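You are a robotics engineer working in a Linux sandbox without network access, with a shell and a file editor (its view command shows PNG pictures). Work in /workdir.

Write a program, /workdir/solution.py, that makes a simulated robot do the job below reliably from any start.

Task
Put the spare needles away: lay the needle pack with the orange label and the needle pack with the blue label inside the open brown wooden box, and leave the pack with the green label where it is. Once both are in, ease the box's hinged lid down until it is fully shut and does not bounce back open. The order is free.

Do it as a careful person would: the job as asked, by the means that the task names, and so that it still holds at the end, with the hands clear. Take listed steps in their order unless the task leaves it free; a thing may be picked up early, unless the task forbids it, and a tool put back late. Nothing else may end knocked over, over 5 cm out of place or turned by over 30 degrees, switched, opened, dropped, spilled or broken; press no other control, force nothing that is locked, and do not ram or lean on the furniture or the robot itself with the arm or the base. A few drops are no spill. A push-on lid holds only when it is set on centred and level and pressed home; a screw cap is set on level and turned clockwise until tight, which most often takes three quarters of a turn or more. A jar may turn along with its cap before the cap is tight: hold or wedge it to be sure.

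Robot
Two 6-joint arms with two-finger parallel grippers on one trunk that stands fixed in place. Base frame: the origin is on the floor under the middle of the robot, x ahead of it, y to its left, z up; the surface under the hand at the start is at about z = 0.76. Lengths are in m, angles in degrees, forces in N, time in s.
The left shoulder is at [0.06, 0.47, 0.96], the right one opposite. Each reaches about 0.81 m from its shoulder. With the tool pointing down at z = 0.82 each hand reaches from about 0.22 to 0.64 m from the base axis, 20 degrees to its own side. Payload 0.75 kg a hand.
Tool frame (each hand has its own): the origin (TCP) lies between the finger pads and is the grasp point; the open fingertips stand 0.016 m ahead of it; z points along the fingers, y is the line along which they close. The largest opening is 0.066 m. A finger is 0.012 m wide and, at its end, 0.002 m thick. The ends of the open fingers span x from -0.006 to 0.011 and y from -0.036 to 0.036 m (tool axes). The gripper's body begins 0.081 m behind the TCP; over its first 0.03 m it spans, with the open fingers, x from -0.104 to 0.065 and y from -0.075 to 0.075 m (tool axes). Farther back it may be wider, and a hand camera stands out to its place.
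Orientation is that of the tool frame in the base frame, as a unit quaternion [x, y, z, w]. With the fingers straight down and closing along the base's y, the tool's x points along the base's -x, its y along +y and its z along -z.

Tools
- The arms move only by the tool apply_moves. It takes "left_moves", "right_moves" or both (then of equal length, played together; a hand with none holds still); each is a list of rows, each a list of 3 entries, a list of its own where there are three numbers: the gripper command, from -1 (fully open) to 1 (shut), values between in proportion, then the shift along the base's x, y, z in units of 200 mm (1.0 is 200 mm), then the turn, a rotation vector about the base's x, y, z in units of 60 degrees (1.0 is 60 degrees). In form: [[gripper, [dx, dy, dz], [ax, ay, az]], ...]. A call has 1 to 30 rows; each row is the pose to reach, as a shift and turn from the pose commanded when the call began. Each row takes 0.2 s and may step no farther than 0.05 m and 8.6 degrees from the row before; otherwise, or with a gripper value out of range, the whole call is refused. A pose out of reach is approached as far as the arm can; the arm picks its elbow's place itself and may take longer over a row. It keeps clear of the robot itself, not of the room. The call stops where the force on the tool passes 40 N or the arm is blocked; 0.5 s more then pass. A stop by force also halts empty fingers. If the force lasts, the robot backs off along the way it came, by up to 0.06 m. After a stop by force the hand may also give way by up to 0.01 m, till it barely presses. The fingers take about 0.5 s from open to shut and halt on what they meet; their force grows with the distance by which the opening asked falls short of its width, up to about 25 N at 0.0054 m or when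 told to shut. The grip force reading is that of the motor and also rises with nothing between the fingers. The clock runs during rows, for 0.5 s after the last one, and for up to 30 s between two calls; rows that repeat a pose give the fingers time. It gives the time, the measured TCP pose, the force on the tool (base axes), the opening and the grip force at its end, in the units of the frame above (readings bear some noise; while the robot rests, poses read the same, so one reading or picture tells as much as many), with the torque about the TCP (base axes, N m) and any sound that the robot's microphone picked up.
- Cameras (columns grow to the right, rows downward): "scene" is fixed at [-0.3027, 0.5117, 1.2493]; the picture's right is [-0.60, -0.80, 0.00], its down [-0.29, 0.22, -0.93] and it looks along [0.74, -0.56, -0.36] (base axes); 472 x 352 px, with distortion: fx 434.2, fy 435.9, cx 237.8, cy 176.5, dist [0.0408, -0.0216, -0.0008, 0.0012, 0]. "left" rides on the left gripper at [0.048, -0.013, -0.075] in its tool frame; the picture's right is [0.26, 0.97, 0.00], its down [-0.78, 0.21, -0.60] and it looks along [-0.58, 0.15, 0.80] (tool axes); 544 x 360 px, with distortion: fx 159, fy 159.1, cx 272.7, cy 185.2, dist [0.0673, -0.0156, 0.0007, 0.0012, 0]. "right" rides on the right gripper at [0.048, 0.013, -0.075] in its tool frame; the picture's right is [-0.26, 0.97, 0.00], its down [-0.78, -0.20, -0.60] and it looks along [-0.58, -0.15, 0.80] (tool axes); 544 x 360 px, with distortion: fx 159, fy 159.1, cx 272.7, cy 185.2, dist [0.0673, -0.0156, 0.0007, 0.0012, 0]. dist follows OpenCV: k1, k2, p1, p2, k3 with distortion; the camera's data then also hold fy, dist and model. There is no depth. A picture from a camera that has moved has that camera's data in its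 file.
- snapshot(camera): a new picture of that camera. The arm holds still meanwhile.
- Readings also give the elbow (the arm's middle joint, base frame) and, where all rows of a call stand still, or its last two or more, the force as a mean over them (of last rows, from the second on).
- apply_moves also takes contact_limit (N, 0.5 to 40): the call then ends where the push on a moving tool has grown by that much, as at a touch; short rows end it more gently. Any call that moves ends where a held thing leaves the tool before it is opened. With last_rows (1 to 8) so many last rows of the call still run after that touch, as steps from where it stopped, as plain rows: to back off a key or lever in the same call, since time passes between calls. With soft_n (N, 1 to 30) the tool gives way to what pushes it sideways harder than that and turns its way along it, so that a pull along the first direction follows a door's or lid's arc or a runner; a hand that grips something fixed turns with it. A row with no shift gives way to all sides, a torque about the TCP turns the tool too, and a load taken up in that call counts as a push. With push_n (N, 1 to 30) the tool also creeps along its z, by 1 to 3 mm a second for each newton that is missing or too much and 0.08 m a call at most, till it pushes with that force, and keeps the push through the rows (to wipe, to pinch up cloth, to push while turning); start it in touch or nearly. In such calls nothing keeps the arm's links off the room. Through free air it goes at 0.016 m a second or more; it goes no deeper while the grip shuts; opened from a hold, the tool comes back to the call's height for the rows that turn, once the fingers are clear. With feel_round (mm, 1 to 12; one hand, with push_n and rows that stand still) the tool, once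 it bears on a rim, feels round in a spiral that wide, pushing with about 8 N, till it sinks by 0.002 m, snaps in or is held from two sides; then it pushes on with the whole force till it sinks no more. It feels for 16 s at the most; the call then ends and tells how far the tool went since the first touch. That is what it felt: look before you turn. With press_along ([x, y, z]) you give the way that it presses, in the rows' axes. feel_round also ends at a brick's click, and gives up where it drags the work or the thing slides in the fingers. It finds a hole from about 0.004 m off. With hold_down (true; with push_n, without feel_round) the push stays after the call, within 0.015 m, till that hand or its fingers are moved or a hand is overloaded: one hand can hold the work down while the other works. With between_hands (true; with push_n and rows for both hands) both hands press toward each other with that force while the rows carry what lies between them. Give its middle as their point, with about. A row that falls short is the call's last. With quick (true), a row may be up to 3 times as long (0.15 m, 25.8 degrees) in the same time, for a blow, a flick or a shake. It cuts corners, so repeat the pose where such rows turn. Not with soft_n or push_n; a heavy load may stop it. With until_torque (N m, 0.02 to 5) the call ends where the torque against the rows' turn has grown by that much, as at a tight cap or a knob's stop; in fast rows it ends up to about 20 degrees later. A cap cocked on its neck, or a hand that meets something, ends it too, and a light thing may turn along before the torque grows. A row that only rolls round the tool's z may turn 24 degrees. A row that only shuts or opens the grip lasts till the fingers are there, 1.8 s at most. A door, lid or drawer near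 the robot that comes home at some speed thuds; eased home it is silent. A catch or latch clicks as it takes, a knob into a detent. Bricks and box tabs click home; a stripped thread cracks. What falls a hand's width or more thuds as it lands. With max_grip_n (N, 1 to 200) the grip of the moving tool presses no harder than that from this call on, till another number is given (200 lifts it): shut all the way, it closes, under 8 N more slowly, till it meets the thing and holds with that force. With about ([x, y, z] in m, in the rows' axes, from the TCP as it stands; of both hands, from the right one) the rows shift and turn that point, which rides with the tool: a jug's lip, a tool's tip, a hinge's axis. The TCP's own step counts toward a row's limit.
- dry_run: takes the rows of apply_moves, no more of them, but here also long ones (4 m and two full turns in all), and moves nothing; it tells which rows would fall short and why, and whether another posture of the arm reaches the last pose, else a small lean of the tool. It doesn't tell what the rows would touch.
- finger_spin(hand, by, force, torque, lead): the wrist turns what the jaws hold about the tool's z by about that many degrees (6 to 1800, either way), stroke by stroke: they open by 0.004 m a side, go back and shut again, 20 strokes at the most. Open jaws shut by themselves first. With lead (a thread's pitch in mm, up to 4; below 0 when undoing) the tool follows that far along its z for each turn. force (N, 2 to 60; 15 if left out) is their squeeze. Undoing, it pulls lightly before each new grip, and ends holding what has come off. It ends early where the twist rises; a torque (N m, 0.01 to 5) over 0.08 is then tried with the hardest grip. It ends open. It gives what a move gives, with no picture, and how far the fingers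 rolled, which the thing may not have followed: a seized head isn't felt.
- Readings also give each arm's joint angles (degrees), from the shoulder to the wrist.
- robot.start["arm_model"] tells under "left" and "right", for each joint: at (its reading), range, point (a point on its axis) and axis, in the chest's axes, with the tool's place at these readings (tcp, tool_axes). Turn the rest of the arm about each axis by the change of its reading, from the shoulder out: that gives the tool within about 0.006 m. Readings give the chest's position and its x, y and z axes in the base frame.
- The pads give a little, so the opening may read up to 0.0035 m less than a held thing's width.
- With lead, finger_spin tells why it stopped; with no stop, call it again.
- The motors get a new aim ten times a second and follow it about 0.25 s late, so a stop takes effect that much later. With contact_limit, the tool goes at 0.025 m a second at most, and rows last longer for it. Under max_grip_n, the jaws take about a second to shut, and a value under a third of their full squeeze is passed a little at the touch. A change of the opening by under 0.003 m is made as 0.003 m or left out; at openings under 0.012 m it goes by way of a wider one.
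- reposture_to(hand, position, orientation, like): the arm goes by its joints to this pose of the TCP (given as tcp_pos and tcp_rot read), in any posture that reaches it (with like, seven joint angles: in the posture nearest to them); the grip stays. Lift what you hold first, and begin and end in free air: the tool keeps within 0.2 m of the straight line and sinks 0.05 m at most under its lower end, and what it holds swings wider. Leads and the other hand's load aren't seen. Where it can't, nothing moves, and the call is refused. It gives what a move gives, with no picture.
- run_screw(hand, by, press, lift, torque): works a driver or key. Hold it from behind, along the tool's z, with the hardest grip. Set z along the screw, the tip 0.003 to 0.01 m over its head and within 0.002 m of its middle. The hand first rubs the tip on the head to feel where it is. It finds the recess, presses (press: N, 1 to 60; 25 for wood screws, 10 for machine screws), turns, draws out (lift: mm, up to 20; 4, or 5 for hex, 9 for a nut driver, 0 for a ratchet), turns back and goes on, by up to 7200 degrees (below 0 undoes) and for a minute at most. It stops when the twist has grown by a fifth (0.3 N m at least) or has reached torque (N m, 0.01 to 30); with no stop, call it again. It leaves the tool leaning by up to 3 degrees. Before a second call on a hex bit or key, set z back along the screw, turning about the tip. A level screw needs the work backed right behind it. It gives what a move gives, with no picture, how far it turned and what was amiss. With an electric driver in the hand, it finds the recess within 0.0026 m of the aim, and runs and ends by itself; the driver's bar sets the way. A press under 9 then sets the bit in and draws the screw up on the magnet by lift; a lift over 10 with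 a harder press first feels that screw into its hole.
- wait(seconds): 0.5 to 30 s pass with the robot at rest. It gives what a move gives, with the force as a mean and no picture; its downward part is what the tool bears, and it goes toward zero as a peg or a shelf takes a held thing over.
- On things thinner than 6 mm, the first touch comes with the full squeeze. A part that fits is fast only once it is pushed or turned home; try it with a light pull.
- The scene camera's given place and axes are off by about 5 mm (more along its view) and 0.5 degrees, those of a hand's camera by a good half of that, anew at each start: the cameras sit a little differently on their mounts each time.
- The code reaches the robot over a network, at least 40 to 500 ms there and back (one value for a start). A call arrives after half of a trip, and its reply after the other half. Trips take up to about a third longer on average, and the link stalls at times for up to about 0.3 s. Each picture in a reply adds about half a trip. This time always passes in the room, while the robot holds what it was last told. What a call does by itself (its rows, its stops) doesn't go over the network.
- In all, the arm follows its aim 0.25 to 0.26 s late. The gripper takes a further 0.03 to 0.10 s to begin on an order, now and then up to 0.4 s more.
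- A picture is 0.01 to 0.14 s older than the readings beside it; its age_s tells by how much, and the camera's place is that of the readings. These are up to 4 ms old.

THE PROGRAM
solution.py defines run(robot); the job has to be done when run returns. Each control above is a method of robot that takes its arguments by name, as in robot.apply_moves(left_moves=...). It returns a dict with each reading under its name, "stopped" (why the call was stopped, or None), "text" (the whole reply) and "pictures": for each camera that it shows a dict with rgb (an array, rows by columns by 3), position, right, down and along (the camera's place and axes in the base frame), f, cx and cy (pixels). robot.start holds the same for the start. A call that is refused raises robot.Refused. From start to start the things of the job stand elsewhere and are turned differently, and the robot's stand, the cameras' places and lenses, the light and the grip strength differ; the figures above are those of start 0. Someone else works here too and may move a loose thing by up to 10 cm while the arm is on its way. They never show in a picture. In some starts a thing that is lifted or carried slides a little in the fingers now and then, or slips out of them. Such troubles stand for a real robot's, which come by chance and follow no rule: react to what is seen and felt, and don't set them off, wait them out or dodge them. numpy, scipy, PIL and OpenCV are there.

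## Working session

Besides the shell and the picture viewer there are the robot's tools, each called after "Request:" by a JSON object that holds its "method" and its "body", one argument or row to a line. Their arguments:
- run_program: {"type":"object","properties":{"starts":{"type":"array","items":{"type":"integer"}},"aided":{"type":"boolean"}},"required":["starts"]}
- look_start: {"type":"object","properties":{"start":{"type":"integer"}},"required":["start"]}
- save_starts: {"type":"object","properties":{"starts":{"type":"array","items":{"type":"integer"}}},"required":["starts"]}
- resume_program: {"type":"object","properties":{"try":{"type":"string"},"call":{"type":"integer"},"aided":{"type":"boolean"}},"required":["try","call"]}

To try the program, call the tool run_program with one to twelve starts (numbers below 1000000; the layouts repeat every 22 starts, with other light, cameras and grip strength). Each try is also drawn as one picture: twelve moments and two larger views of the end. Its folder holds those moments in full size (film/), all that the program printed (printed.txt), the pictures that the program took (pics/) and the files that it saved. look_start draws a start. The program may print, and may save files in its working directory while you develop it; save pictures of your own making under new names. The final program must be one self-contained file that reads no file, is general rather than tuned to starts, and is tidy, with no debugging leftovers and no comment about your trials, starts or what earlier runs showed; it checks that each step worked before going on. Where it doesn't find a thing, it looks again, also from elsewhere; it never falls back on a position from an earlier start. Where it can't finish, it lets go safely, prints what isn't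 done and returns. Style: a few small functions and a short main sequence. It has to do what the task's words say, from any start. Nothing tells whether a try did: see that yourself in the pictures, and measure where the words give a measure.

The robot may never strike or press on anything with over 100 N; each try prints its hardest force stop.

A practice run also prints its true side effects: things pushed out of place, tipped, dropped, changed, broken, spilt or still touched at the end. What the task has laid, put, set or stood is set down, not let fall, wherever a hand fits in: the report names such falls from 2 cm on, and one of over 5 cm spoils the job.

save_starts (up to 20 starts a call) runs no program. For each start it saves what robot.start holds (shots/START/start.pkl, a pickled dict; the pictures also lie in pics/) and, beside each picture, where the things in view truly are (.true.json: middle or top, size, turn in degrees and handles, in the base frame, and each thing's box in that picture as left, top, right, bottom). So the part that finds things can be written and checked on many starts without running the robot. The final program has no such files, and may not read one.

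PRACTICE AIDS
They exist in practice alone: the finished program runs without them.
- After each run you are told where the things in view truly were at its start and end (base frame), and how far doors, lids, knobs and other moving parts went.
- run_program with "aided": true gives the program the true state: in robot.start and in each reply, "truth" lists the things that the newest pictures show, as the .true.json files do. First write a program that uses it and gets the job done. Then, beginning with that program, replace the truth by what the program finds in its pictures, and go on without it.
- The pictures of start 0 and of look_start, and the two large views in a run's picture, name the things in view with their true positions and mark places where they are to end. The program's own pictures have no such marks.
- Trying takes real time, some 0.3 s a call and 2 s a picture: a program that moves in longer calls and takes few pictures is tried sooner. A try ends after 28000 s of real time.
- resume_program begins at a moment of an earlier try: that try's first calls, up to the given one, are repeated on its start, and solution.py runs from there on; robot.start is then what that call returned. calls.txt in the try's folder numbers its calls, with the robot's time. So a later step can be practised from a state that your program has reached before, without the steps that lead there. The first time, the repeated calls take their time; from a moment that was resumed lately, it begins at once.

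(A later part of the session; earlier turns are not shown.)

Request:
{"method": "run_program", "body": {
  "starts": [15,19,21,22,23,24,27,31]
}}

```text
start 15: the program ran to its end; ended at 225 s after 81 calls; force stops 0; side effects: none; picture: runs/020_start15/film.png
truly, at the start (base frame, m): needle pack middle [0.36, -0.112, 0.763], turned 11.0 degrees; needle box top [0.352, 0.032, 0.766], turned -151.0 degrees; needle pack middle [0.369, 0.18, 0.763], turned 171.0 degrees; needle box lid middle [0.386, -0.03, 0.864], turned to 100.0 degrees (shut 0.0, open 100.0); needle pack middle [0.252, -0.25, 0.763], turned -90.0 degrees; needle box middle [0.352, 0.032, 0.782], turned -151.0 degrees; red tension dial middle [0.691, -0.222, 1.026], turned to -0.0 degrees (shut -60.0, open 60.0); green tension dial middle [0.691, -0.249, 1.026], turned to -0.0 degrees (shut -60.0, open 60.0); needle air button middle [0.696, -0.09, 0.983], slid to -0.0 (shut 0.0, open 0.003); woven swatch middle [0.54, 0.169, 0.761], its own corners [[0.474, 0.209, 0.761], [0.48, 0.124, 0.761], [0.605, 0.13, 0.761], [0.599, 0.214, 0.761]], 100% lying open; yellow tension dial middle [0.691, -0.275, 1.026], turned to -0.0 degrees (shut -60.0, open 60.0); blue tension dial middle [0.69, -0.301, 1.026], turned to -0.0 degrees (shut -60.0, open 60.0); woven swatch middle [0.545, 0.284, 0.761], its own corners [[0.486, 0.333, 0.761], [0.479, 0.249, 0.761], [0.603, 0.235, 0.761], [0.61, 0.319, 0.761]], 100% lying open; needle bar middle [0.721, -0.138, 0.927], slid to 0.0 (shut 0.0, open 0.025); front cover middle [0.617, -0.28, 0.786], turned to 90.0 degrees (shut 0.0, open 90.0); jersey swatch middle [0.54, 0.394, 0.76], its own corners [[0.475, 0.435, 0.76], [0.479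, 0.35, 0.76], [0.604, 0.353, 0.76], [0.6, 0.438, 0.76]], 100% lying open
truly, at the end (base frame, m): needle box top [0.349, 0.032, 0.766], turned -152.0 degrees; needle box lid middle [0.347, 0.035, 0.81], turned to -0.0 degrees (shut 0.0, open 100.0); pedal middle [0.542, -0.45, 0.797], turned to -0.0 degrees (shut 0.0, open 12.0); jersey swatch middle [0.54, 0.394, 0.76], its own corners [[0.475, 0.435, 0.76], [0.479, 0.35, 0.76], [0.604, 0.353, 0.76], [0.6, 0.438, 0.76]], 100% lying open; needle pack middle [0.252, -0.25, 0.763], turned -90.0 degrees; fabric offcut middle [0.545, 0.472, 0.761], its own corners [[0.497, 0.482, 0.761], [0.501, 0.458, 0.761], [0.593, 0.463, 0.761], [0.588, 0.488, 0.761]], 100% lying open; foot control middle [0.542, -0.45, 0.769], turned -90.0 degrees; fabric offcut middle [0.544, 0.511, 0.761], its own corners [[0.5, 0.533, 0.761], [0.498, 0.508, 0.761], [0.589, 0.49, 0.761], [0.59, 0.515, 0.761]], 100% lying open; woven swatch middle [0.545, 0.284, 0.761], its own corners [[0.486, 0.333, 0.761], [0.479, 0.249, 0.761], [0.603, 0.235, 0.761], [0.61, 0.319, 0.761]], 100% lying open; yellow tension dial middle [0.691, -0.275, 1.026], turned to -0.0 degrees (shut -60.0, open 60.0); green tension dial middle [0.691, -0.249, 1.026], turned to -0.0 degrees (shut -60.0, open 60.0); red tension dial middle [0.691, -0.222, 1.026], turned to -0.0 degrees (shut -60.0, open 60.0); front cover middle [0.617, -0.28, 0.786], turned to 90.0 degrees (shut 0.0, open 90.0); woven swatch middle [0.54, 0.169, 0.761], its own corners [[0.474, 0.209, 0.761], [0.48, 0.124, 0.761], [0.605, 0.13, 0.761], [0.599, 0.214, 0.761]], 100% lying open; tweezers middle [0.638, 0.23, 0.764], turned -90.0 degrees; tweezer leg middle [0.632, 0.238, 0.764], turned to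 -0.0 degrees (shut 0.0, open 5.0)
truly, parts that move: needle box lid turns from 0 (shut) to 100 (open) degrees: 100 at the start, -0 to 100 on the way, -0 at the end; red tension dial turns from -60 (shut) to 60 (open) degrees: -0 at the start, -0 to -0 on the way, -0 at the end; green tension dial turns from -60 (shut) to 60 (open) degrees: -0 at the start, -0 to -0 on the way, -0 at the end; needle air button slides from 0 (shut) to 3 (open) mm: -0 at the start, -0 to -0 on the way, -0 at the end; yellow tension dial turns from -60 (shut) to 60 (open) degrees: -0 at the start, -0 to -0 on the way, -0 at the end; blue tension dial turns from -60 (shut) to 60 (open) degrees: -0 at the start, -0 to -0 on the way, -0 at the end; needle bar slides from 0 (shut) to 25 (open) mm: 0 at the start, 0 to 0 on the way, 0 at the end; front cover turns from 0 (shut) to 90 (open) degrees: 90 at the start, 90 to 90 on the way, 90 at the end

start 19: the program ran to its end; ended at 232 s after 85 calls; force stops 0; side effects: none; picture: runs/020_start19/film.png
truly, at the start (base frame, m): needle pack middle [0.387, -0.205, 0.763], turned 55.0 degrees; needle box top [0.333, 0.041, 0.766], turned -166.0 degrees; needle pack middle [0.312, 0.178, 0.763], turned -153.0 degrees; needle box lid middle [0.35, -0.028, 0.864], turned to 100.0 degrees (shut 0.0, open 100.0); needle box middle [0.333, 0.041, 0.782], turned -166.0 degrees; woven swatch middle [0.545, 0.184, 0.761], its own corners [[0.486, 0.233, 0.761], [0.479, 0.149, 0.761], [0.603, 0.135, 0.761], [0.61, 0.219, 0.761]], 100% lying open; needle pack middle [0.335, -0.271, 0.763], turned -90.0 degrees; woven swatch middle [0.54, 0.069, 0.761], its own corners [[0.474, 0.109, 0.761], [0.48, 0.024, 0.761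], [0.605, 0.03, 0.761], [0.599, 0.114, 0.761]], 100% lying open; jersey swatch middle [0.54, 0.294, 0.76], its own corners [[0.475, 0.335, 0.76], [0.479, 0.25, 0.76], [0.604, 0.254, 0.76], [0.6, 0.338, 0.76]], 100% lying open; fabric offcut middle [0.545, 0.372, 0.761], its own corners [[0.497, 0.382, 0.761], [0.501, 0.358, 0.761], [0.593, 0.363, 0.761], [0.588, 0.388, 0.761]], 100% lying open; tweezer leg middle [0.632, 0.138, 0.764], turned to -0.0 degrees (shut 0.0, open 5.0); tweezers middle [0.638, 0.13, 0.764], turned -90.0 degrees; needle air button middle [0.696, -0.19, 0.983], slid to -0.0 (shut 0.0, open 0.003); fabric offcut middle [0.544, 0.411, 0.761], its own corners [[0.5, 0.433, 0.761], [0.498, 0.409, 0.761], [0.588, 0.391, 0.761], [0.59, 0.415, 0.761]], 100% lying open; tailors chalk middle [0.653, 0.285, 0.763], turned -90.0 degrees; lint brush middle [0.671, 0.169, 0.765], turned -85.0 degrees
truly, at the end (base frame, m): needle box top [0.326, 0.052, 0.766], turned -165.0 degrees; needle box lid middle [0.325, 0.057, 0.81], turned to -0.0 degrees (shut 0.0, open 100.0); needle pack middle [0.335, -0.271, 0.763], turned -90.0 degrees; fabric offcut middle [0.544, 0.411, 0.761], its own corners [[0.5, 0.433, 0.761], [0.498, 0.409, 0.761], [0.588, 0.391, 0.761], [0.59, 0.415, 0.761]], 100% lying open; fabric offcut middle [0.545, 0.372, 0.761], its own corners [[0.497, 0.382, 0.761], [0.501, 0.358, 0.761], [0.593, 0.363, 0.761], [0.588, 0.388, 0.761]], 100% lying open; pedal middle [0.542, -0.55, 0.797], turned to -0.0 degrees (shut 0.0, open 12.0); blue tension dial middle [0.691, -0.401, 1.026], turned to -0.0 degrees (shut -60.0, open 60.0); yellow tension dial middle [0.691, -0.375, 1.026], turned to -0.0 degrees (shut -60.0, open 60.0); jersey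 swatch middle [0.54, 0.294, 0.76], its own corners [[0.475, 0.335, 0.76], [0.479, 0.25, 0.76], [0.604, 0.254, 0.76], [0.6, 0.338, 0.76]], 100% lying open; green tension dial middle [0.691, -0.348, 1.026], turned to -0.0 degrees (shut -60.0, open 60.0); foot control middle [0.542, -0.55, 0.769], turned -90.0 degrees; front cover middle [0.617, -0.38, 0.786], turned to 90.0 degrees (shut 0.0, open 90.0); woven swatch middle [0.545, 0.184, 0.761], its own corners [[0.486, 0.233, 0.761], [0.479, 0.149, 0.761], [0.603, 0.135, 0.761], [0.61, 0.219, 0.761]], 100% lying open; looper air button middle [0.714, -0.385, 0.86], slid to -0.0 (shut 0.0, open 0.002); tailors chalk middle [0.653, 0.285, 0.763], turned -90.0 degrees; striped fabric middle [0.617, 0.636, 0.773], its own corners [[0.493, 0.781, 0.773], [0.496, 0.507, 0.775], [0.724, 0.5, 0.773], [0.72, 0.773, 0.773]], 100% lying open
truly, parts that move: needle box lid turns from 0 (shut) to 100 (open) degrees: 100 at the start, -0 to 100 on the way, -0 at the end; tweezer leg turns from 0 (shut) to 5 (open) degrees: -0 at the start, -0 to -0 on the way, -0 at the end; needle air button slides from 0 (shut) to 3 (open) mm: -0 at the start, -0 to -0 on the way, -0 at the end; pedal turns from 0 (shut) to 12 (open) degrees: -0 at the start, -0 to -0 on the way, -0 at the end; blue tension dial turns from -60 (shut) to 60 (open) degrees: -0 at the start, -0 to -0 on the way, -0 at the end; yellow tension dial turns from -60 (shut) to 60 (open) degrees: -0 at the start, -0 to -0 on the way, -0 at the end; green tension dial turns from -60 (shut) to 60 (open) degrees: -0 at the start, -0 to -0 on the way, -0 at the end; red tension dial turns from -60 (shut) to 60 (open) degrees: -0 at the start, -0 to -0 on the way, -0 at the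 end

start 21: the program ran to its end; ended at 279 s after 98 calls; force stops 0; side effects: none; picture: runs/020_start21/film.png
truly, at the start (base frame, m): needle pack middle [0.24, -0.242, 0.763], turned 82.0 degrees; needle box top [0.397, -0.087, 0.766], turned -125.0 degrees; needle pack middle [0.368, 0.074, 0.763], turned 36.0 degrees; needle box lid middle [0.455, -0.128, 0.864], turned to 100.0 degrees (shut 0.0, open 100.0); needle box middle [0.397, -0.087, 0.782], turned -125.0 degrees; blue tension dial middle [0.69, -0.301, 1.026], turned to -0.0 degrees (shut -60.0, open 60.0); yellow tension dial middle [0.691, -0.275, 1.026], turned to -0.0 degrees (shut -60.0, open 60.0); green tension dial middle [0.691, -0.249, 1.026], turned to -0.0 degrees (shut -60.0, open 60.0); red tension dial middle [0.691, -0.222, 1.026], turned to -0.0 degrees (shut -60.0, open 60.0); needle pack middle [0.335, -0.434, 0.763], turned -90.0 degrees; pedal middle [0.542, -0.45, 0.797], turned to -0.0 degrees (shut 0.0, open 12.0); woven swatch middle [0.54, 0.169, 0.761], its own corners [[0.474, 0.209, 0.761], [0.48, 0.124, 0.761], [0.605, 0.13, 0.761], [0.599, 0.214, 0.761]], 100% lying open; foot control middle [0.542, -0.45, 0.769], turned -90.0 degrees; front cover middle [0.617, -0.28, 0.786], turned to 90.0 degrees (shut 0.0, open 90.0); looper air button middle [0.714, -0.285, 0.86], slid to -0.0 (shut 0.0, open 0.002); woven swatch middle [0.545, 0.284, 0.761], its own corners [[0.486, 0.333, 0.761], [0.479, 0.249, 0.761], [0.603, 0.235, 0.761], [0.61, 0.319, 0.761]], 100% lying open
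truly, at the end (base frame, m): needle pack middle [0.365, -0.108, 0.769], turned -124.0 degrees; needle box top [0.379, -0.086, 0.766], turned -122.0 degrees; needle pack middle [0.401, -0.063, 0.769], turned 59.0 degrees; needle box lid middle [0.375, -0.084, 0.81], turned to -0.0 degrees (shut 0.0, open 100.0); needle pack middle [0.335, -0.434, 0.763], turned -90.0 degrees; pedal middle [0.542, -0.45, 0.797], turned to -0.0 degrees (shut 0.0, open 12.0); foot control middle [0.542, -0.45, 0.769], turned -90.0 degrees; blue tension dial middle [0.69, -0.301, 1.026], turned to -0.0 degrees (shut -60.0, open 60.0); serger plug middle [0.535, -0.635, 0.801], turned -90.0 degrees; yellow tension dial middle [0.691, -0.275, 1.026], turned to -0.0 degrees (shut -60.0, open 60.0); woven swatch middle [0.545, 0.284, 0.761], its own corners [[0.486, 0.333, 0.761], [0.479, 0.249, 0.761], [0.603, 0.235, 0.761], [0.61, 0.319, 0.761]], 100% lying open; green tension dial middle [0.691, -0.249, 1.026], turned to -0.0 degrees (shut -60.0, open 60.0); red tension dial middle [0.691, -0.222, 1.026], turned to -0.0 degrees (shut -60.0, open 60.0); front cover middle [0.617, -0.28, 0.786], turned to 90.0 degrees (shut 0.0, open 90.0); needle box middle [0.379, -0.086, 0.782], turned -122.0 degrees
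truly, parts that move: needle box lid turns from 0 (shut) to 100 (open) degrees: 100 at the start, -0 to 100 on the way, -0 at the end; blue tension dial turns from -60 (shut) to 60 (open) degrees: -0 at the start, -0 to -0 on the way, -0 at the end; yellow tension dial turns from -60 (shut) to 60 (open) degrees: -0 at the start, -0 to -0 on the way, -0 at the end; green tension dial turns from -60 (shut) to 60 (open) degrees: -0 at the start, -0 to -0 on the way, -0 at the end; red tension dial turns from -60 (shut) to 60 (open) degrees: -0 at the start, -0 to -0 on the way, -0 at the end; pedal turns from 0 (shut) to 12 (open) degrees: -0 at the start, -0 to -0 on the way, -0 at the end; front cover turns from 0 (shut) to 90 (open) degrees: 90 at the start, 90 to 90 on the way, 90 at the end; looper air button slides from 0 (shut) to 2 (open) mm: -0 at the start, -0 to -0 on the way, -0 at the end

start 22: the program ran to its end; ended at 319 s after 107 calls; force stops 0; side effects: none; picture: runs/020_start22/film.png
truly, at the start (base frame, m): needle pack middle [0.317, -0.122, 0.763], turned -21.0 degrees; needle box top [0.38, 0.077, 0.766], turned 165.0 degrees; needle pack middle [0.355, 0.206, 0.763], turned 127.0 degrees; needle box lid middle [0.361, 0.009, 0.864], turned to 100.0 degrees (shut 0.0, open 100.0); needle box middle [0.38, 0.077, 0.782], turned 165.0 degrees; needle pack middle [0.385, -0.252, 0.763], turned -90.0 degrees; fabric offcut middle [0.595, 0.322, 0.761], its own corners [[0.547, 0.332, 0.761], [0.551, 0.308, 0.761], [0.643, 0.313, 0.761], [0.638, 0.338, 0.761]], 100% lying open; fabric offcut middle [0.594, 0.361, 0.761], its own corners [[0.55, 0.383, 0.761], [0.548, 0.359, 0.761], [0.638, 0.341, 0.761], [0.64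, 0.365, 0.761]], 100% lying open; jersey swatch middle [0.59, 0.244, 0.76], its own corners [[0.525, 0.285, 0.76], [0.529, 0.2, 0.76], [0.654, 0.204, 0.76], [0.65, 0.288, 0.76]], 100% lying open; woven swatch middle [0.59, 0.019, 0.761], its own corners [[0.524, 0.059, 0.761], [0.53, -0.026, 0.761], [0.655, -0.02, 0.761], [0.649, 0.064, 0.761]], 100% lying open; woven swatch middle [0.595, 0.134, 0.761], its own corners [[0.536, 0.183, 0.761], [0.529, 0.099, 0.761], [0.653, 0.085, 0.761], [0.66, 0.169, 0.761]], 100% lying open; tailors chalk middle [0.702, 0.296, 0.763], turned -60.0 degrees; tailors chalk middle [0.703, 0.235, 0.763], turned -90.0 degrees; needle air button middle [0.746, -0.24, 0.983], slid to -0.0 (shut 0.0, open 0.003); tweezer leg middle [0.682, 0.088, 0.764], turned to -0.0 degrees (shut 0.0, open 5.0); tweezers middle [0.688, 0.08, 0.764], turned -90.0 degrees
truly, at the end (base frame, m): needle box top [0.378, 0.096, 0.766], turned 166.0 degrees; needle box lid middle [0.379, 0.1, 0.81], turned to -0.0 degrees (shut 0.0, open 100.0); needle pack middle [0.385, -0.252, 0.763], turned -90.0 degrees; fabric offcut middle [0.595, 0.322, 0.761], its own corners [[0.547, 0.332, 0.761], [0.551, 0.308, 0.761], [0.643, 0.313, 0.761], [0.638, 0.338, 0.761]], 100% lying open; yellow tension dial middle [0.741, -0.425, 1.026], turned to -0.0 degrees (shut -60.0, open 60.0); green tension dial middle [0.741, -0.398, 1.026], turned to -0.0 degrees (shut -60.0, open 60.0); blue tension dial middle [0.741, -0.451, 1.026], turned to -0.0 degrees (shut -60.0, open 60.0); pedal middle [0.592, -0.6, 0.797], turned to -0.0 degrees (shut 0.0, open 12.0); red tension dial middle [0.741, -0.372, 1.026], turned to -0.0 degrees (shut -60.0, open 60.0); jersey swatch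 middle [0.59, 0.244, 0.76], its own corners [[0.525, 0.285, 0.76], [0.529, 0.2, 0.76], [0.654, 0.204, 0.76], [0.65, 0.288, 0.76]], 100% lying open; needle box middle [0.378, 0.096, 0.782], turned 166.0 degrees; foot control middle [0.592, -0.6, 0.769], turned -90.0 degrees; front cover middle [0.667, -0.43, 0.786], turned to 90.0 degrees (shut 0.0, open 90.0)
truly, parts that move: needle box lid turns from 0 (shut) to 100 (open) degrees: 100 at the start, 0 to 100 on the way, -0 at the end; needle air button slides from 0 (shut) to 3 (open) mm: -0 at the start, -0 to -0 on the way, -0 at the end; tweezer leg turns from 0 (shut) to 5 (open) degrees: -0 at the start, -0 to -0 on the way, -0 at the end; pedal turns from 0 (shut) to 12 (open) degrees: -0 at the start, -0 to -0 on the way, -0 at the end; red tension dial turns from -60 (shut) to 60 (open) degrees: -0 at the start, -0 to -0 on the way, -0 at the end; front cover turns from 0 (shut) to 90 (open) degrees: 90 at the start, 90 to 90 on the way, 90 at the end; yellow tension dial turns from -60 (shut) to 60 (open) degrees: -0 at the start, -0 to -0 on the way, -0 at the end; green tension dial turns from -60 (shut) to 60 (open) degrees: -0 at the start, -0 to -0 on the way, -0 at the end

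start 23: the program ran to its end; ended at 238 s after 77 calls; force stops 0; side effects: none; picture: runs/020_start23/film.png
truly, at the start (base frame, m): needle pack middle [0.299, -0.063, 0.763], turned 27.0 degrees; needle box top [0.36, 0.063, 0.766], turned 6.0 degrees; needle pack middle [0.376, 0.326, 0.763], turned 170.0 degrees; needle box lid middle [0.352, 0.133, 0.864], turned to 100.0 degrees (shut 0.0, open 100.0); needle box middle [0.36, 0.063, 0.782], turned 6.0 degrees; needle pack middle [0.335, -0.142, 0.763], turned -90.0 degrees; jersey swatch middle [0.54, 0.394, 0.76], its own corners [[0.475, 0.435, 0.76], [0.479, 0.35, 0.76], [0.604, 0.353, 0.76], [0.6, 0.438, 0.76]], 100% lying open; woven swatch middle [0.545, 0.284, 0.761], its own corners [[0.486, 0.333, 0.761], [0.479, 0.249, 0.761], [0.603, 0.235, 0.761], [0.61, 0.319, 0.761]], 100% lying open; fabric offcut middle [0.545, 0.472, 0.761], its own corners [[0.497, 0.482, 0.761], [0.501, 0.458, 0.761], [0.593, 0.463, 0.761], [0.588, 0.488, 0.761]], 100% lying open; needle air button middle [0.696, -0.09, 0.983], slid to -0.0 (shut 0.0, open 0.003); fabric offcut middle [0.544, 0.511, 0.761], its own corners [[0.5, 0.533, 0.761], [0.498, 0.508, 0.761], [0.589, 0.49, 0.761], [0.59, 0.515, 0.761]], 100% lying open; woven swatch middle [0.54, 0.169, 0.761], its own corners [[0.474, 0.209, 0.761], [0.48, 0.124, 0.761], [0.605, 0.13, 0.761], [0.599, 0.214, 0.761]], 100% lying open; tailors chalk middle [0.653, 0.385, 0.763], turned -90.0 degrees; red tension dial middle [0.691, -0.222, 1.026], turned to -0.0 degrees (shut -60.0, open 60.0); needle bar middle [0.721, -0.138, 0.927], slid to 0.0 (shut 0.0, open 0.025); tailors chalk middle [0.653, 0.446, 0.763], turned -60.0 degrees
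truly, at the end (base frame, m): needle box top [0.353, 0.051, 0.766], turned 7.0 degrees; needle box lid middle [0.354, 0.047, 0.81], turned to -0.0 degrees (shut 0.0, open 100.0); pedal middle [0.542, -0.45, 0.797], turned to -0.0 degrees (shut 0.0, open 12.0); jersey swatch middle [0.54, 0.394, 0.76], its own corners [[0.475, 0.435, 0.76], [0.479, 0.35, 0.76], [0.604, 0.353, 0.76], [0.6, 0.438, 0.76]], 100% lying open; foot control middle [0.542, -0.45, 0.769], turned -90.0 degrees; fabric offcut middle [0.545, 0.472, 0.761], its own corners [[0.497, 0.482, 0.761], [0.501, 0.458, 0.761], [0.593, 0.463, 0.761], [0.588, 0.488, 0.761]], 100% lying open; fabric offcut middle [0.544, 0.511, 0.761], its own corners [[0.5, 0.533, 0.761], [0.498, 0.508, 0.761], [0.589, 0.49, 0.761], [0.59, 0.515, 0.761]], 100% lying open; blue tension dial middle [0.69, -0.301, 1.026], turned to -0.0 degrees (shut -60.0, open 60.0); woven swatch middle [0.545, 0.284, 0.761], its own corners [[0.486, 0.333, 0.761], [0.479, 0.249, 0.761], [0.603, 0.235, 0.761], [0.61, 0.319, 0.761]], 100% lying open; yellow tension dial middle [0.691, -0.275, 1.026], turned to -0.0 degrees (shut -60.0, open 60.0); needle pack middle [0.335, -0.142, 0.763], turned -90.0 degrees; front cover middle [0.617, -0.28, 0.786], turned to 90.0 degrees (shut 0.0, open 90.0); tailors chalk middle [0.653, 0.385, 0.763], turned -90.0 degrees; woven swatch middle [0.54, 0.169, 0.761], its own corners [[0.474, 0.209, 0.761], [0.48, 0.124, 0.761], [0.605, 0.13, 0.761], [0.599, 0.214, 0.761]], 100% lying open
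truly, parts that move: needle box lid turns from 0 (shut) to 100 (open) degrees: 100 at the start, -0 to 100 on the way, -0 at the end; needle air button slides from 0 (shut) to 3 (open) mm: -0 at the start, -0 to -0 on the way, -0 at the end; red tension dial turns from -60 (shut) to 60 (open) degrees: -0 at the start, -0 to -0 on the way, -0 at the end; needle bar slides from 0 (shut) to 25 (open) mm: 0 at the start, 0 to 0 on the way, 0 at the end; pedal turns from 0 (shut) to 12 (open) degrees: -0 at the start, -0 to -0 on the way, -0 at the end; blue tension dial turns from -60 (shut) to 60 (open) degrees: -0 at the start, -0 to -0 on the way, -0 at the end; tweezer leg turns from 0 (shut) to 5 (open) degrees: -0 at the start, -0 to -0 on the way, -0 at the end; yellow tension dial turns from -60 (shut) to 60 (open) degrees: -0 at the start, -0 to -0 on the way, -0 at the end

start 24: the program ran to its end; ended at 255 s after 99 calls; force stops 0; side effects: none; picture: runs/020_start24/film.png
truly, at the start (base frame, m): needle pack middle [0.377, -0.021, 0.763], turned 137.0 degrees; needle box top [0.306, 0.13, 0.766], turned 83.0 degrees; needle pack middle [0.445, 0.27, 0.763], turned 75.0 degrees; needle box lid middle [0.236, 0.138, 0.864], turned to 100.0 degrees (shut 0.0, open 100.0); needle box middle [0.306, 0.13, 0.782], turned 83.0 degrees; needle pack middle [0.335, -0.167, 0.763], turned -90.0 degrees; jersey swatch middle [0.54, 0.394, 0.76], its own corners [[0.475, 0.435, 0.76], [0.479, 0.35, 0.76], [0.604, 0.353, 0.76], [0.6, 0.438, 0.76]], 100% lying open; fabric offcut middle [0.545, 0.472, 0.761], its own corners [[0.497, 0.482, 0.761], [0.501, 0.458, 0.761], [0.593, 0.463, 0.761], [0.588, 0.488, 0.761]], 100% lying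 open; fabric offcut middle [0.544, 0.511, 0.761], its own corners [[0.5, 0.533, 0.761], [0.498, 0.508, 0.761], [0.589, 0.49, 0.761], [0.59, 0.515, 0.761]], 100% lying open; needle air button middle [0.696, -0.09, 0.983], slid to -0.0 (shut 0.0, open 0.003); woven swatch middle [0.54, 0.169, 0.761], its own corners [[0.474, 0.209, 0.761], [0.48, 0.124, 0.761], [0.605, 0.13, 0.761], [0.599, 0.214, 0.761]], 100% lying open; woven swatch middle [0.545, 0.284, 0.761], its own corners [[0.486, 0.333, 0.761], [0.479, 0.249, 0.761], [0.603, 0.235, 0.761], [0.61, 0.319, 0.761]], 100% lying open
truly, at the end (base frame, m): needle box top [0.326, 0.128, 0.766], turned 84.0 degrees; needle box lid middle [0.331, 0.128, 0.81], turned to -0.0 degrees (shut 0.0, open 100.0); pedal middle [0.542, -0.45, 0.797], turned to -0.0 degrees (shut 0.0, open 12.0); foot control middle [0.542, -0.45, 0.769], turned -90.0 degrees; jersey swatch middle [0.54, 0.394, 0.76], its own corners [[0.475, 0.435, 0.76], [0.479, 0.35, 0.76], [0.604, 0.353, 0.76], [0.6, 0.438, 0.76]], 100% lying open; fabric offcut middle [0.545, 0.472, 0.761], its own corners [[0.497, 0.482, 0.761], [0.501, 0.458, 0.761], [0.593, 0.463, 0.761], [0.588, 0.488, 0.761]], 100% lying open; fabric offcut middle [0.544, 0.511, 0.761], its own corners [[0.5, 0.533, 0.761], [0.498, 0.508, 0.761], [0.589, 0.49, 0.761], [0.59, 0.515, 0.761]], 100% lying open; blue tension dial middle [0.69, -0.301, 1.026], turned to -0.0 degrees (shut -60.0, open 60.0); serger plug middle [0.535, -0.635, 0.801], turned -90.0 degrees; needle pack middle [0.335, -0.167, 0.763], turned -90.0 degrees; woven swatch middle [0.545, 0.284, 0.761], its own corners [[0.486, 0.333, 0.761], [0.479, 0.249, 0.761], [0.603, 0.235, 0.761], [0.61, 0.319, 0.761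]], 100% lying open; yellow tension dial middle [0.691, -0.275, 1.026], turned to -0.0 degrees (shut -60.0, open 60.0); green tension dial middle [0.691, -0.249, 1.026], turned to -0.0 degrees (shut -60.0, open 60.0); needle box middle [0.326, 0.128, 0.782], turned 84.0 degrees; front cover middle [0.617, -0.28, 0.786], turned to 90.0 degrees (shut 0.0, open 90.0); tailors chalk middle [0.653, 0.385, 0.763], turned -90.0 degrees
truly, parts that move: needle box lid turns from 0 (shut) to 100 (open) degrees: 100 at the start, -0 to 100 on the way, -0 at the end; needle air button slides from 0 (shut) to 3 (open) mm: -0 at the start, -0 to -0 on the way, -0 at the end; pedal turns from 0 (shut) to 12 (open) degrees: -0 at the start, -0 to -0 on the way, -0 at the end; front cover turns from 0 (shut) to 90 (open) degrees: 90 at the start, 90 to 90 on the way, 90 at the end; foot lever turns from -8 (shut) to 36 (open) degrees: -0 at the start, -0 to -0 on the way, -0 at the end; tweezer leg turns from 0 (shut) to 5 (open) degrees: -0 at the start, -0 to -0 on the way, -0 at the end; needle bar slides from 0 (shut) to 25 (open) mm: 0 at the start, 0 to 0 on the way, 0 at the end; red tension dial turns from -60 (shut) to 60 (open) degrees: -0 at the start, -0 to -0 on the way, -0 at the end

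start 27: the program ran to its end; ended at 263 s after 87 calls; force stops 0; side effects: none; picture: runs/020_start27/film.png
truly, at the start (base frame, m): needle pack middle [0.444, -0.566, 0.763], turned -102.0 degrees; needle pack middle [0.675, -0.22, 0.763], turned -6.0 degrees; needle box lid middle [0.599, -0.458, 0.864], turned to 100.0 degrees (shut 0.0, open 100.0); needle pack middle [0.39, -0.649, 0.763], turned -135.0 degrees; needle box middle [0.655, -0.415, 0.782], turned 128.0 degrees
truly, at the end (base frame, m): needle pack middle [0.679, -0.437, 0.769], turned -121.0 degrees; needle box lid middle [0.656, -0.408, 0.81], turned to -0.0 degrees (shut 0.0, open 100.0); needle pack middle [0.39, -0.649, 0.763], turned -135.0 degrees; needle box middle [0.653, -0.411, 0.782], turned 127.0 degrees
truly, parts that move: needle box lid turns from 0 (shut) to 100 (open) degrees: 100 at the start, -0 to 100 on the way, -0 at the end; needle air button slides from 0 (shut) to 3 (open) mm: -0 at the start, -0 to -0 on the way, -0 at the end; red tension dial turns from -60 (shut) to 60 (open) degrees: -0 at the start, -0 to -0 on the way, -0 at the end; green tension dial turns from -60 (shut) to 60 (open) degrees: -0 at the start, -0 to -0 on the way, -0 at the end; front cover turns from 0 (shut) to 90 (open) degrees: 90 at the start, 90 to 90 on the way, 90 at the end; yellow tension dial turns from -60 (shut) to 60 (open) degrees: -0 at the start, -0 to -0 on the way, -0 at the end; needle bar slides from 0 (shut) to 25 (open) mm: 0 at the start, 0 to 0 on the way, 0 at the end; blue tension dial turns from -60 (shut) to 60 (open) degrees: -0 at the start, -0 to -0 on the way, -0 at the end

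start 31: the program ran to its end; ended at 235 s after 84 calls; force stops 0; side effects: none; picture: runs/020_start31/film.png
truly, at the start (base frame, m): needle pack middle [0.299, -0.067, 0.763], turned -173.0 degrees; needle box top [0.326, 0.081, 0.766], turned -68.0 degrees; needle pack middle [0.371, 0.301, 0.763], turned 130.0 degrees; needle box lid middle [0.391, 0.108, 0.864], turned to 100.0 degrees (shut 0.0, open 100.0); needle box middle [0.326, 0.081, 0.782], turned -68.0 degrees; needle pack middle [0.335, -0.233, 0.763], turned -90.0 degrees; needle air button middle [0.696, -0.04, 0.983], slid to -0.0 (shut 0.0, open 0.003); red tension dial middle [0.691, -0.172, 1.026], turned to -0.0 degrees (shut -60.0, open 60.0); green tension dial middle [0.691, -0.199, 1.026], turned to -0.0 degrees (shut -60.0, open 60.0); needle bar middle [0.721, -0.088, 0.927], slid to 0.0 (shut 0.0, open 0.025); yellow tension dial middle [0.691, -0.225, 1.026], turned to -0.0 degrees (shut -60.0, open 60.0); feed dog middle [0.72, -0.085, 0.869], slid to 0.0 (shut -0.003, open 0.003); woven swatch middle [0.54, 0.219, 0.761], its own corners [[0.474, 0.259, 0.761], [0.48, 0.174, 0.761], [0.605, 0.18, 0.761], [0.599, 0.264, 0.761]], 100% lying open; front cover middle [0.617, -0.23, 0.786], turned to 90.0 degrees (shut 0.0, open 90.0); blue tension dial middle [0.691, -0.251, 1.026], turned to -0.0 degrees (shut -60.0, open 60.0); foot pressure dial middle [0.758, 0.007, 1.018], turned to -0.0 degrees (shut -60.0, open 60.0)
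truly, at the end (base frame, m): needle box top [0.323, 0.084, 0.766], turned -68.0 degrees; needle box lid middle [0.319, 0.082, 0.81], turned to -0.0 degrees (shut 0.0, open 100.0); pedal middle [0.542, -0.4, 0.797], turned to -0.0 degrees (shut 0.0, open 12.0); needle pack middle [0.335, -0.233, 0.763], turned -90.0 degrees; jersey swatch middle [0.54, 0.444, 0.76], its own corners [[0.475, 0.485, 0.76], [0.479, 0.4, 0.76], [0.604, 0.403, 0.76], [0.6, 0.488, 0.76]], 100% lying open; foot control middle [0.542, -0.4, 0.769], turned -90.0 degrees; serger plug middle [0.535, -0.585, 0.801], turned -90.0 degrees; woven swatch middle [0.545, 0.334, 0.761], its own corners [[0.486, 0.383, 0.761], [0.479, 0.299, 0.761], [0.603, 0.285, 0.761], [0.61, 0.369, 0.761]], 100% lying open; fabric offcut middle [0.545, 0.522, 0.761], its own corners [[0.497, 0.532, 0.761], [0.501, 0.508, 0.761], [0.593, 0.513, 0.761], [0.588, 0.538, 0.761]], 100% lying open; blue tension dial middle [0.691, -0.251, 1.026], turned to -0.0 degrees (shut -60.0, open 60.0); yellow tension dial middle [0.691, -0.225, 1.026], turned to -0.0 degrees (shut -60.0, open 60.0); woven swatch middle [0.54, 0.219, 0.761], its own corners [[0.474, 0.259, 0.761], [0.48, 0.174, 0.761], [0.605, 0.18, 0.761], [0.599, 0.264, 0.761]], 100% lying open; green tension dial middle [0.691, -0.199, 1.026], turned to -0.0 degrees (shut -60.0, open 60.0); tailors chalk middle [0.653, 0.435, 0.763], turned -90.0 degrees; tailors chalk middle [0.653, 0.496, 0.763], turned -60.0 degrees; needle box middle [0.323, 0.084, 0.782], turned -68.0 degrees
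truly, parts that move: needle box lid turns from 0 (shut) to 100 (open) degrees: 100 at the start, -0 to 100 on the way, -0 at the end; needle air button slides from 0 (shut) to 3 (open) mm: -0 at the start, -0 to -0 on the way, -0 at the end; red tension dial turns from -60 (shut) to 60 (open) degrees: -0 at the start, -0 to -0 on the way, -0 at the end; green tension dial turns from -60 (shut) to 60 (open) degrees: -0 at the start, -0 to -0 on the way, -0 at the end; needle bar slides from 0 (shut) to 25 (open) mm: 0 at the start, 0 to 0 on the way, 0 at the end; yellow tension dial turns from -60 (shut) to 60 (open) degrees: -0 at the start, -0 to -0 on the way, -0 at the end; feed dog slides from -3 (shut) to 3 (open) mm: 0 at the start, 0 to 0 on the way, 0 at the end; front cover turns from 0 (shut) to 90 (open) degrees: 90 at the start, 90 to 90 on the way, 90 at the end
```

```bash
cd /workdir && python3 dev/brief.py 020
```

```text
020_start15 f 0l:bX 1l:bX 
   ORANGE f 2l:bX 3r:Xgo [r] 4r:Xo 5r:Xo got 6r:X laid f 7l:Xo 
   BLUE f 8l:bXo [l] 9l:bX 10l:bX got 11l:X laid f 12l:bXo 
   LID f 13l:bXo right [0,0,60,20] 14r:X 15r:X knob <left> down <left> click f 16l:Xg 
020_start19 f 0l:bX 1l:bXgo 
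   ORANGE f 2r:Xgo [r] 3r:Xo 4r:Xo got 5r:X laid f 6l:bXgo 
   BLUE f 7l:bXo [l] 8l:bX 9l:bX got 10l:X laid f 11l:bXgo 
   LID f 12l:bXgo right [0,0,60,20] 13r:X 14r:X knob <left> down click f 15l:Xg 
020_start21 f 0l:X 1r:Xg 
   ORANGE f 2l:X 3r:bXgo 4r:Xo [r] 5r:o MISS f 6r:Xo [r] 7r:o 8r:Xo got 9r:X laid f 10r:bXgo 
   BLUE f 11l:bXo [l] 12l:bX 13l:bX got 14l:X laid f 15r:bXo 
   LID f 16r:bXgo right [0,15,40,0] 17r:X 18r:X knob <left> down click f 19r:Xg 20r:X 
020_start22 f 0l:bX 1l:bXgo 
   ORANGE f 2r:Xgo [r RELAY] 3r:o 4r:o got laid f 5r:Xgo [l] 6l:o 7l:o got 8l:X laid f 9l:bXgo 
   BLUE f 10l:bXo [l] 11l:bX 12l:bX got 13l:X laid f 14l:bXgo 
   LID f 15l:bXgo right [0,0,40,40] 16r:X 17r:X knob <left> <left> down click f 18l:Xg 
020_start23 f 0l:bXgo 1l:bXgo 
   ORANGE f 2r:Xgo [r] 3r:Xo 4r:Xo got 5r:X laid f 6l:bXgo 
   BLUE f 7l:bX [l] 8l:bX 9l:bX got 10l:X laid f 11l:bXgo 
   LID f 12l:bXgo left [0,0,40,0] 13l:X 14l:X knob down click f 15l:Xg 
020_start24 f 0l:bXgo 
   ORANGE f 1r:bXgo [l] 2l:Xo 3l:Xo got <left> LOST f 4l:bXg f 5l:Xgo 6l:Xgo [l] 7l:Xo 8l:Xo got 9l:X laid f 10l:Xgo 
   BLUE f 11l:bX [l] 12l:bX 13l:b got 14l:X laid f 15l:bXgo 
   LID f 16l:bXgo left [0,0,35,-10] 17l:X 18l:X knob down click f 19l:Xg 
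020_start27 f 0l: 1r:bX 2r:X 
   ORANGE f 3l: 4r:X 5r:Xgo 6r:Xgo [r] 7r:o 8r:o got 9r:X laid f 10r:bXo 
   BLUE f 11r:bXo [r cross] 12r:bX 13r:bX got 14r:X laid f 15r:bXo 
   LID f 16r:bXo right [0,0,60,30] 17r:X 18r:X knob <left> down click f 19r:X 
020_start31 f 0l:Xo 1l:Xgo 
   ORANGE f 2r:Xo [r] 3r:Xo 4r:Xo got 5r:X laid f 6l:bXgo 
   BLUE f 7l:bXo [l] 8l:bX 9l:bX got 10l:X laid f 11l:bXgo 
   LID f 12l:bXgo left [0,-15,40,0] 13l:X 14l:X knob down click f 15l:Xg 
```

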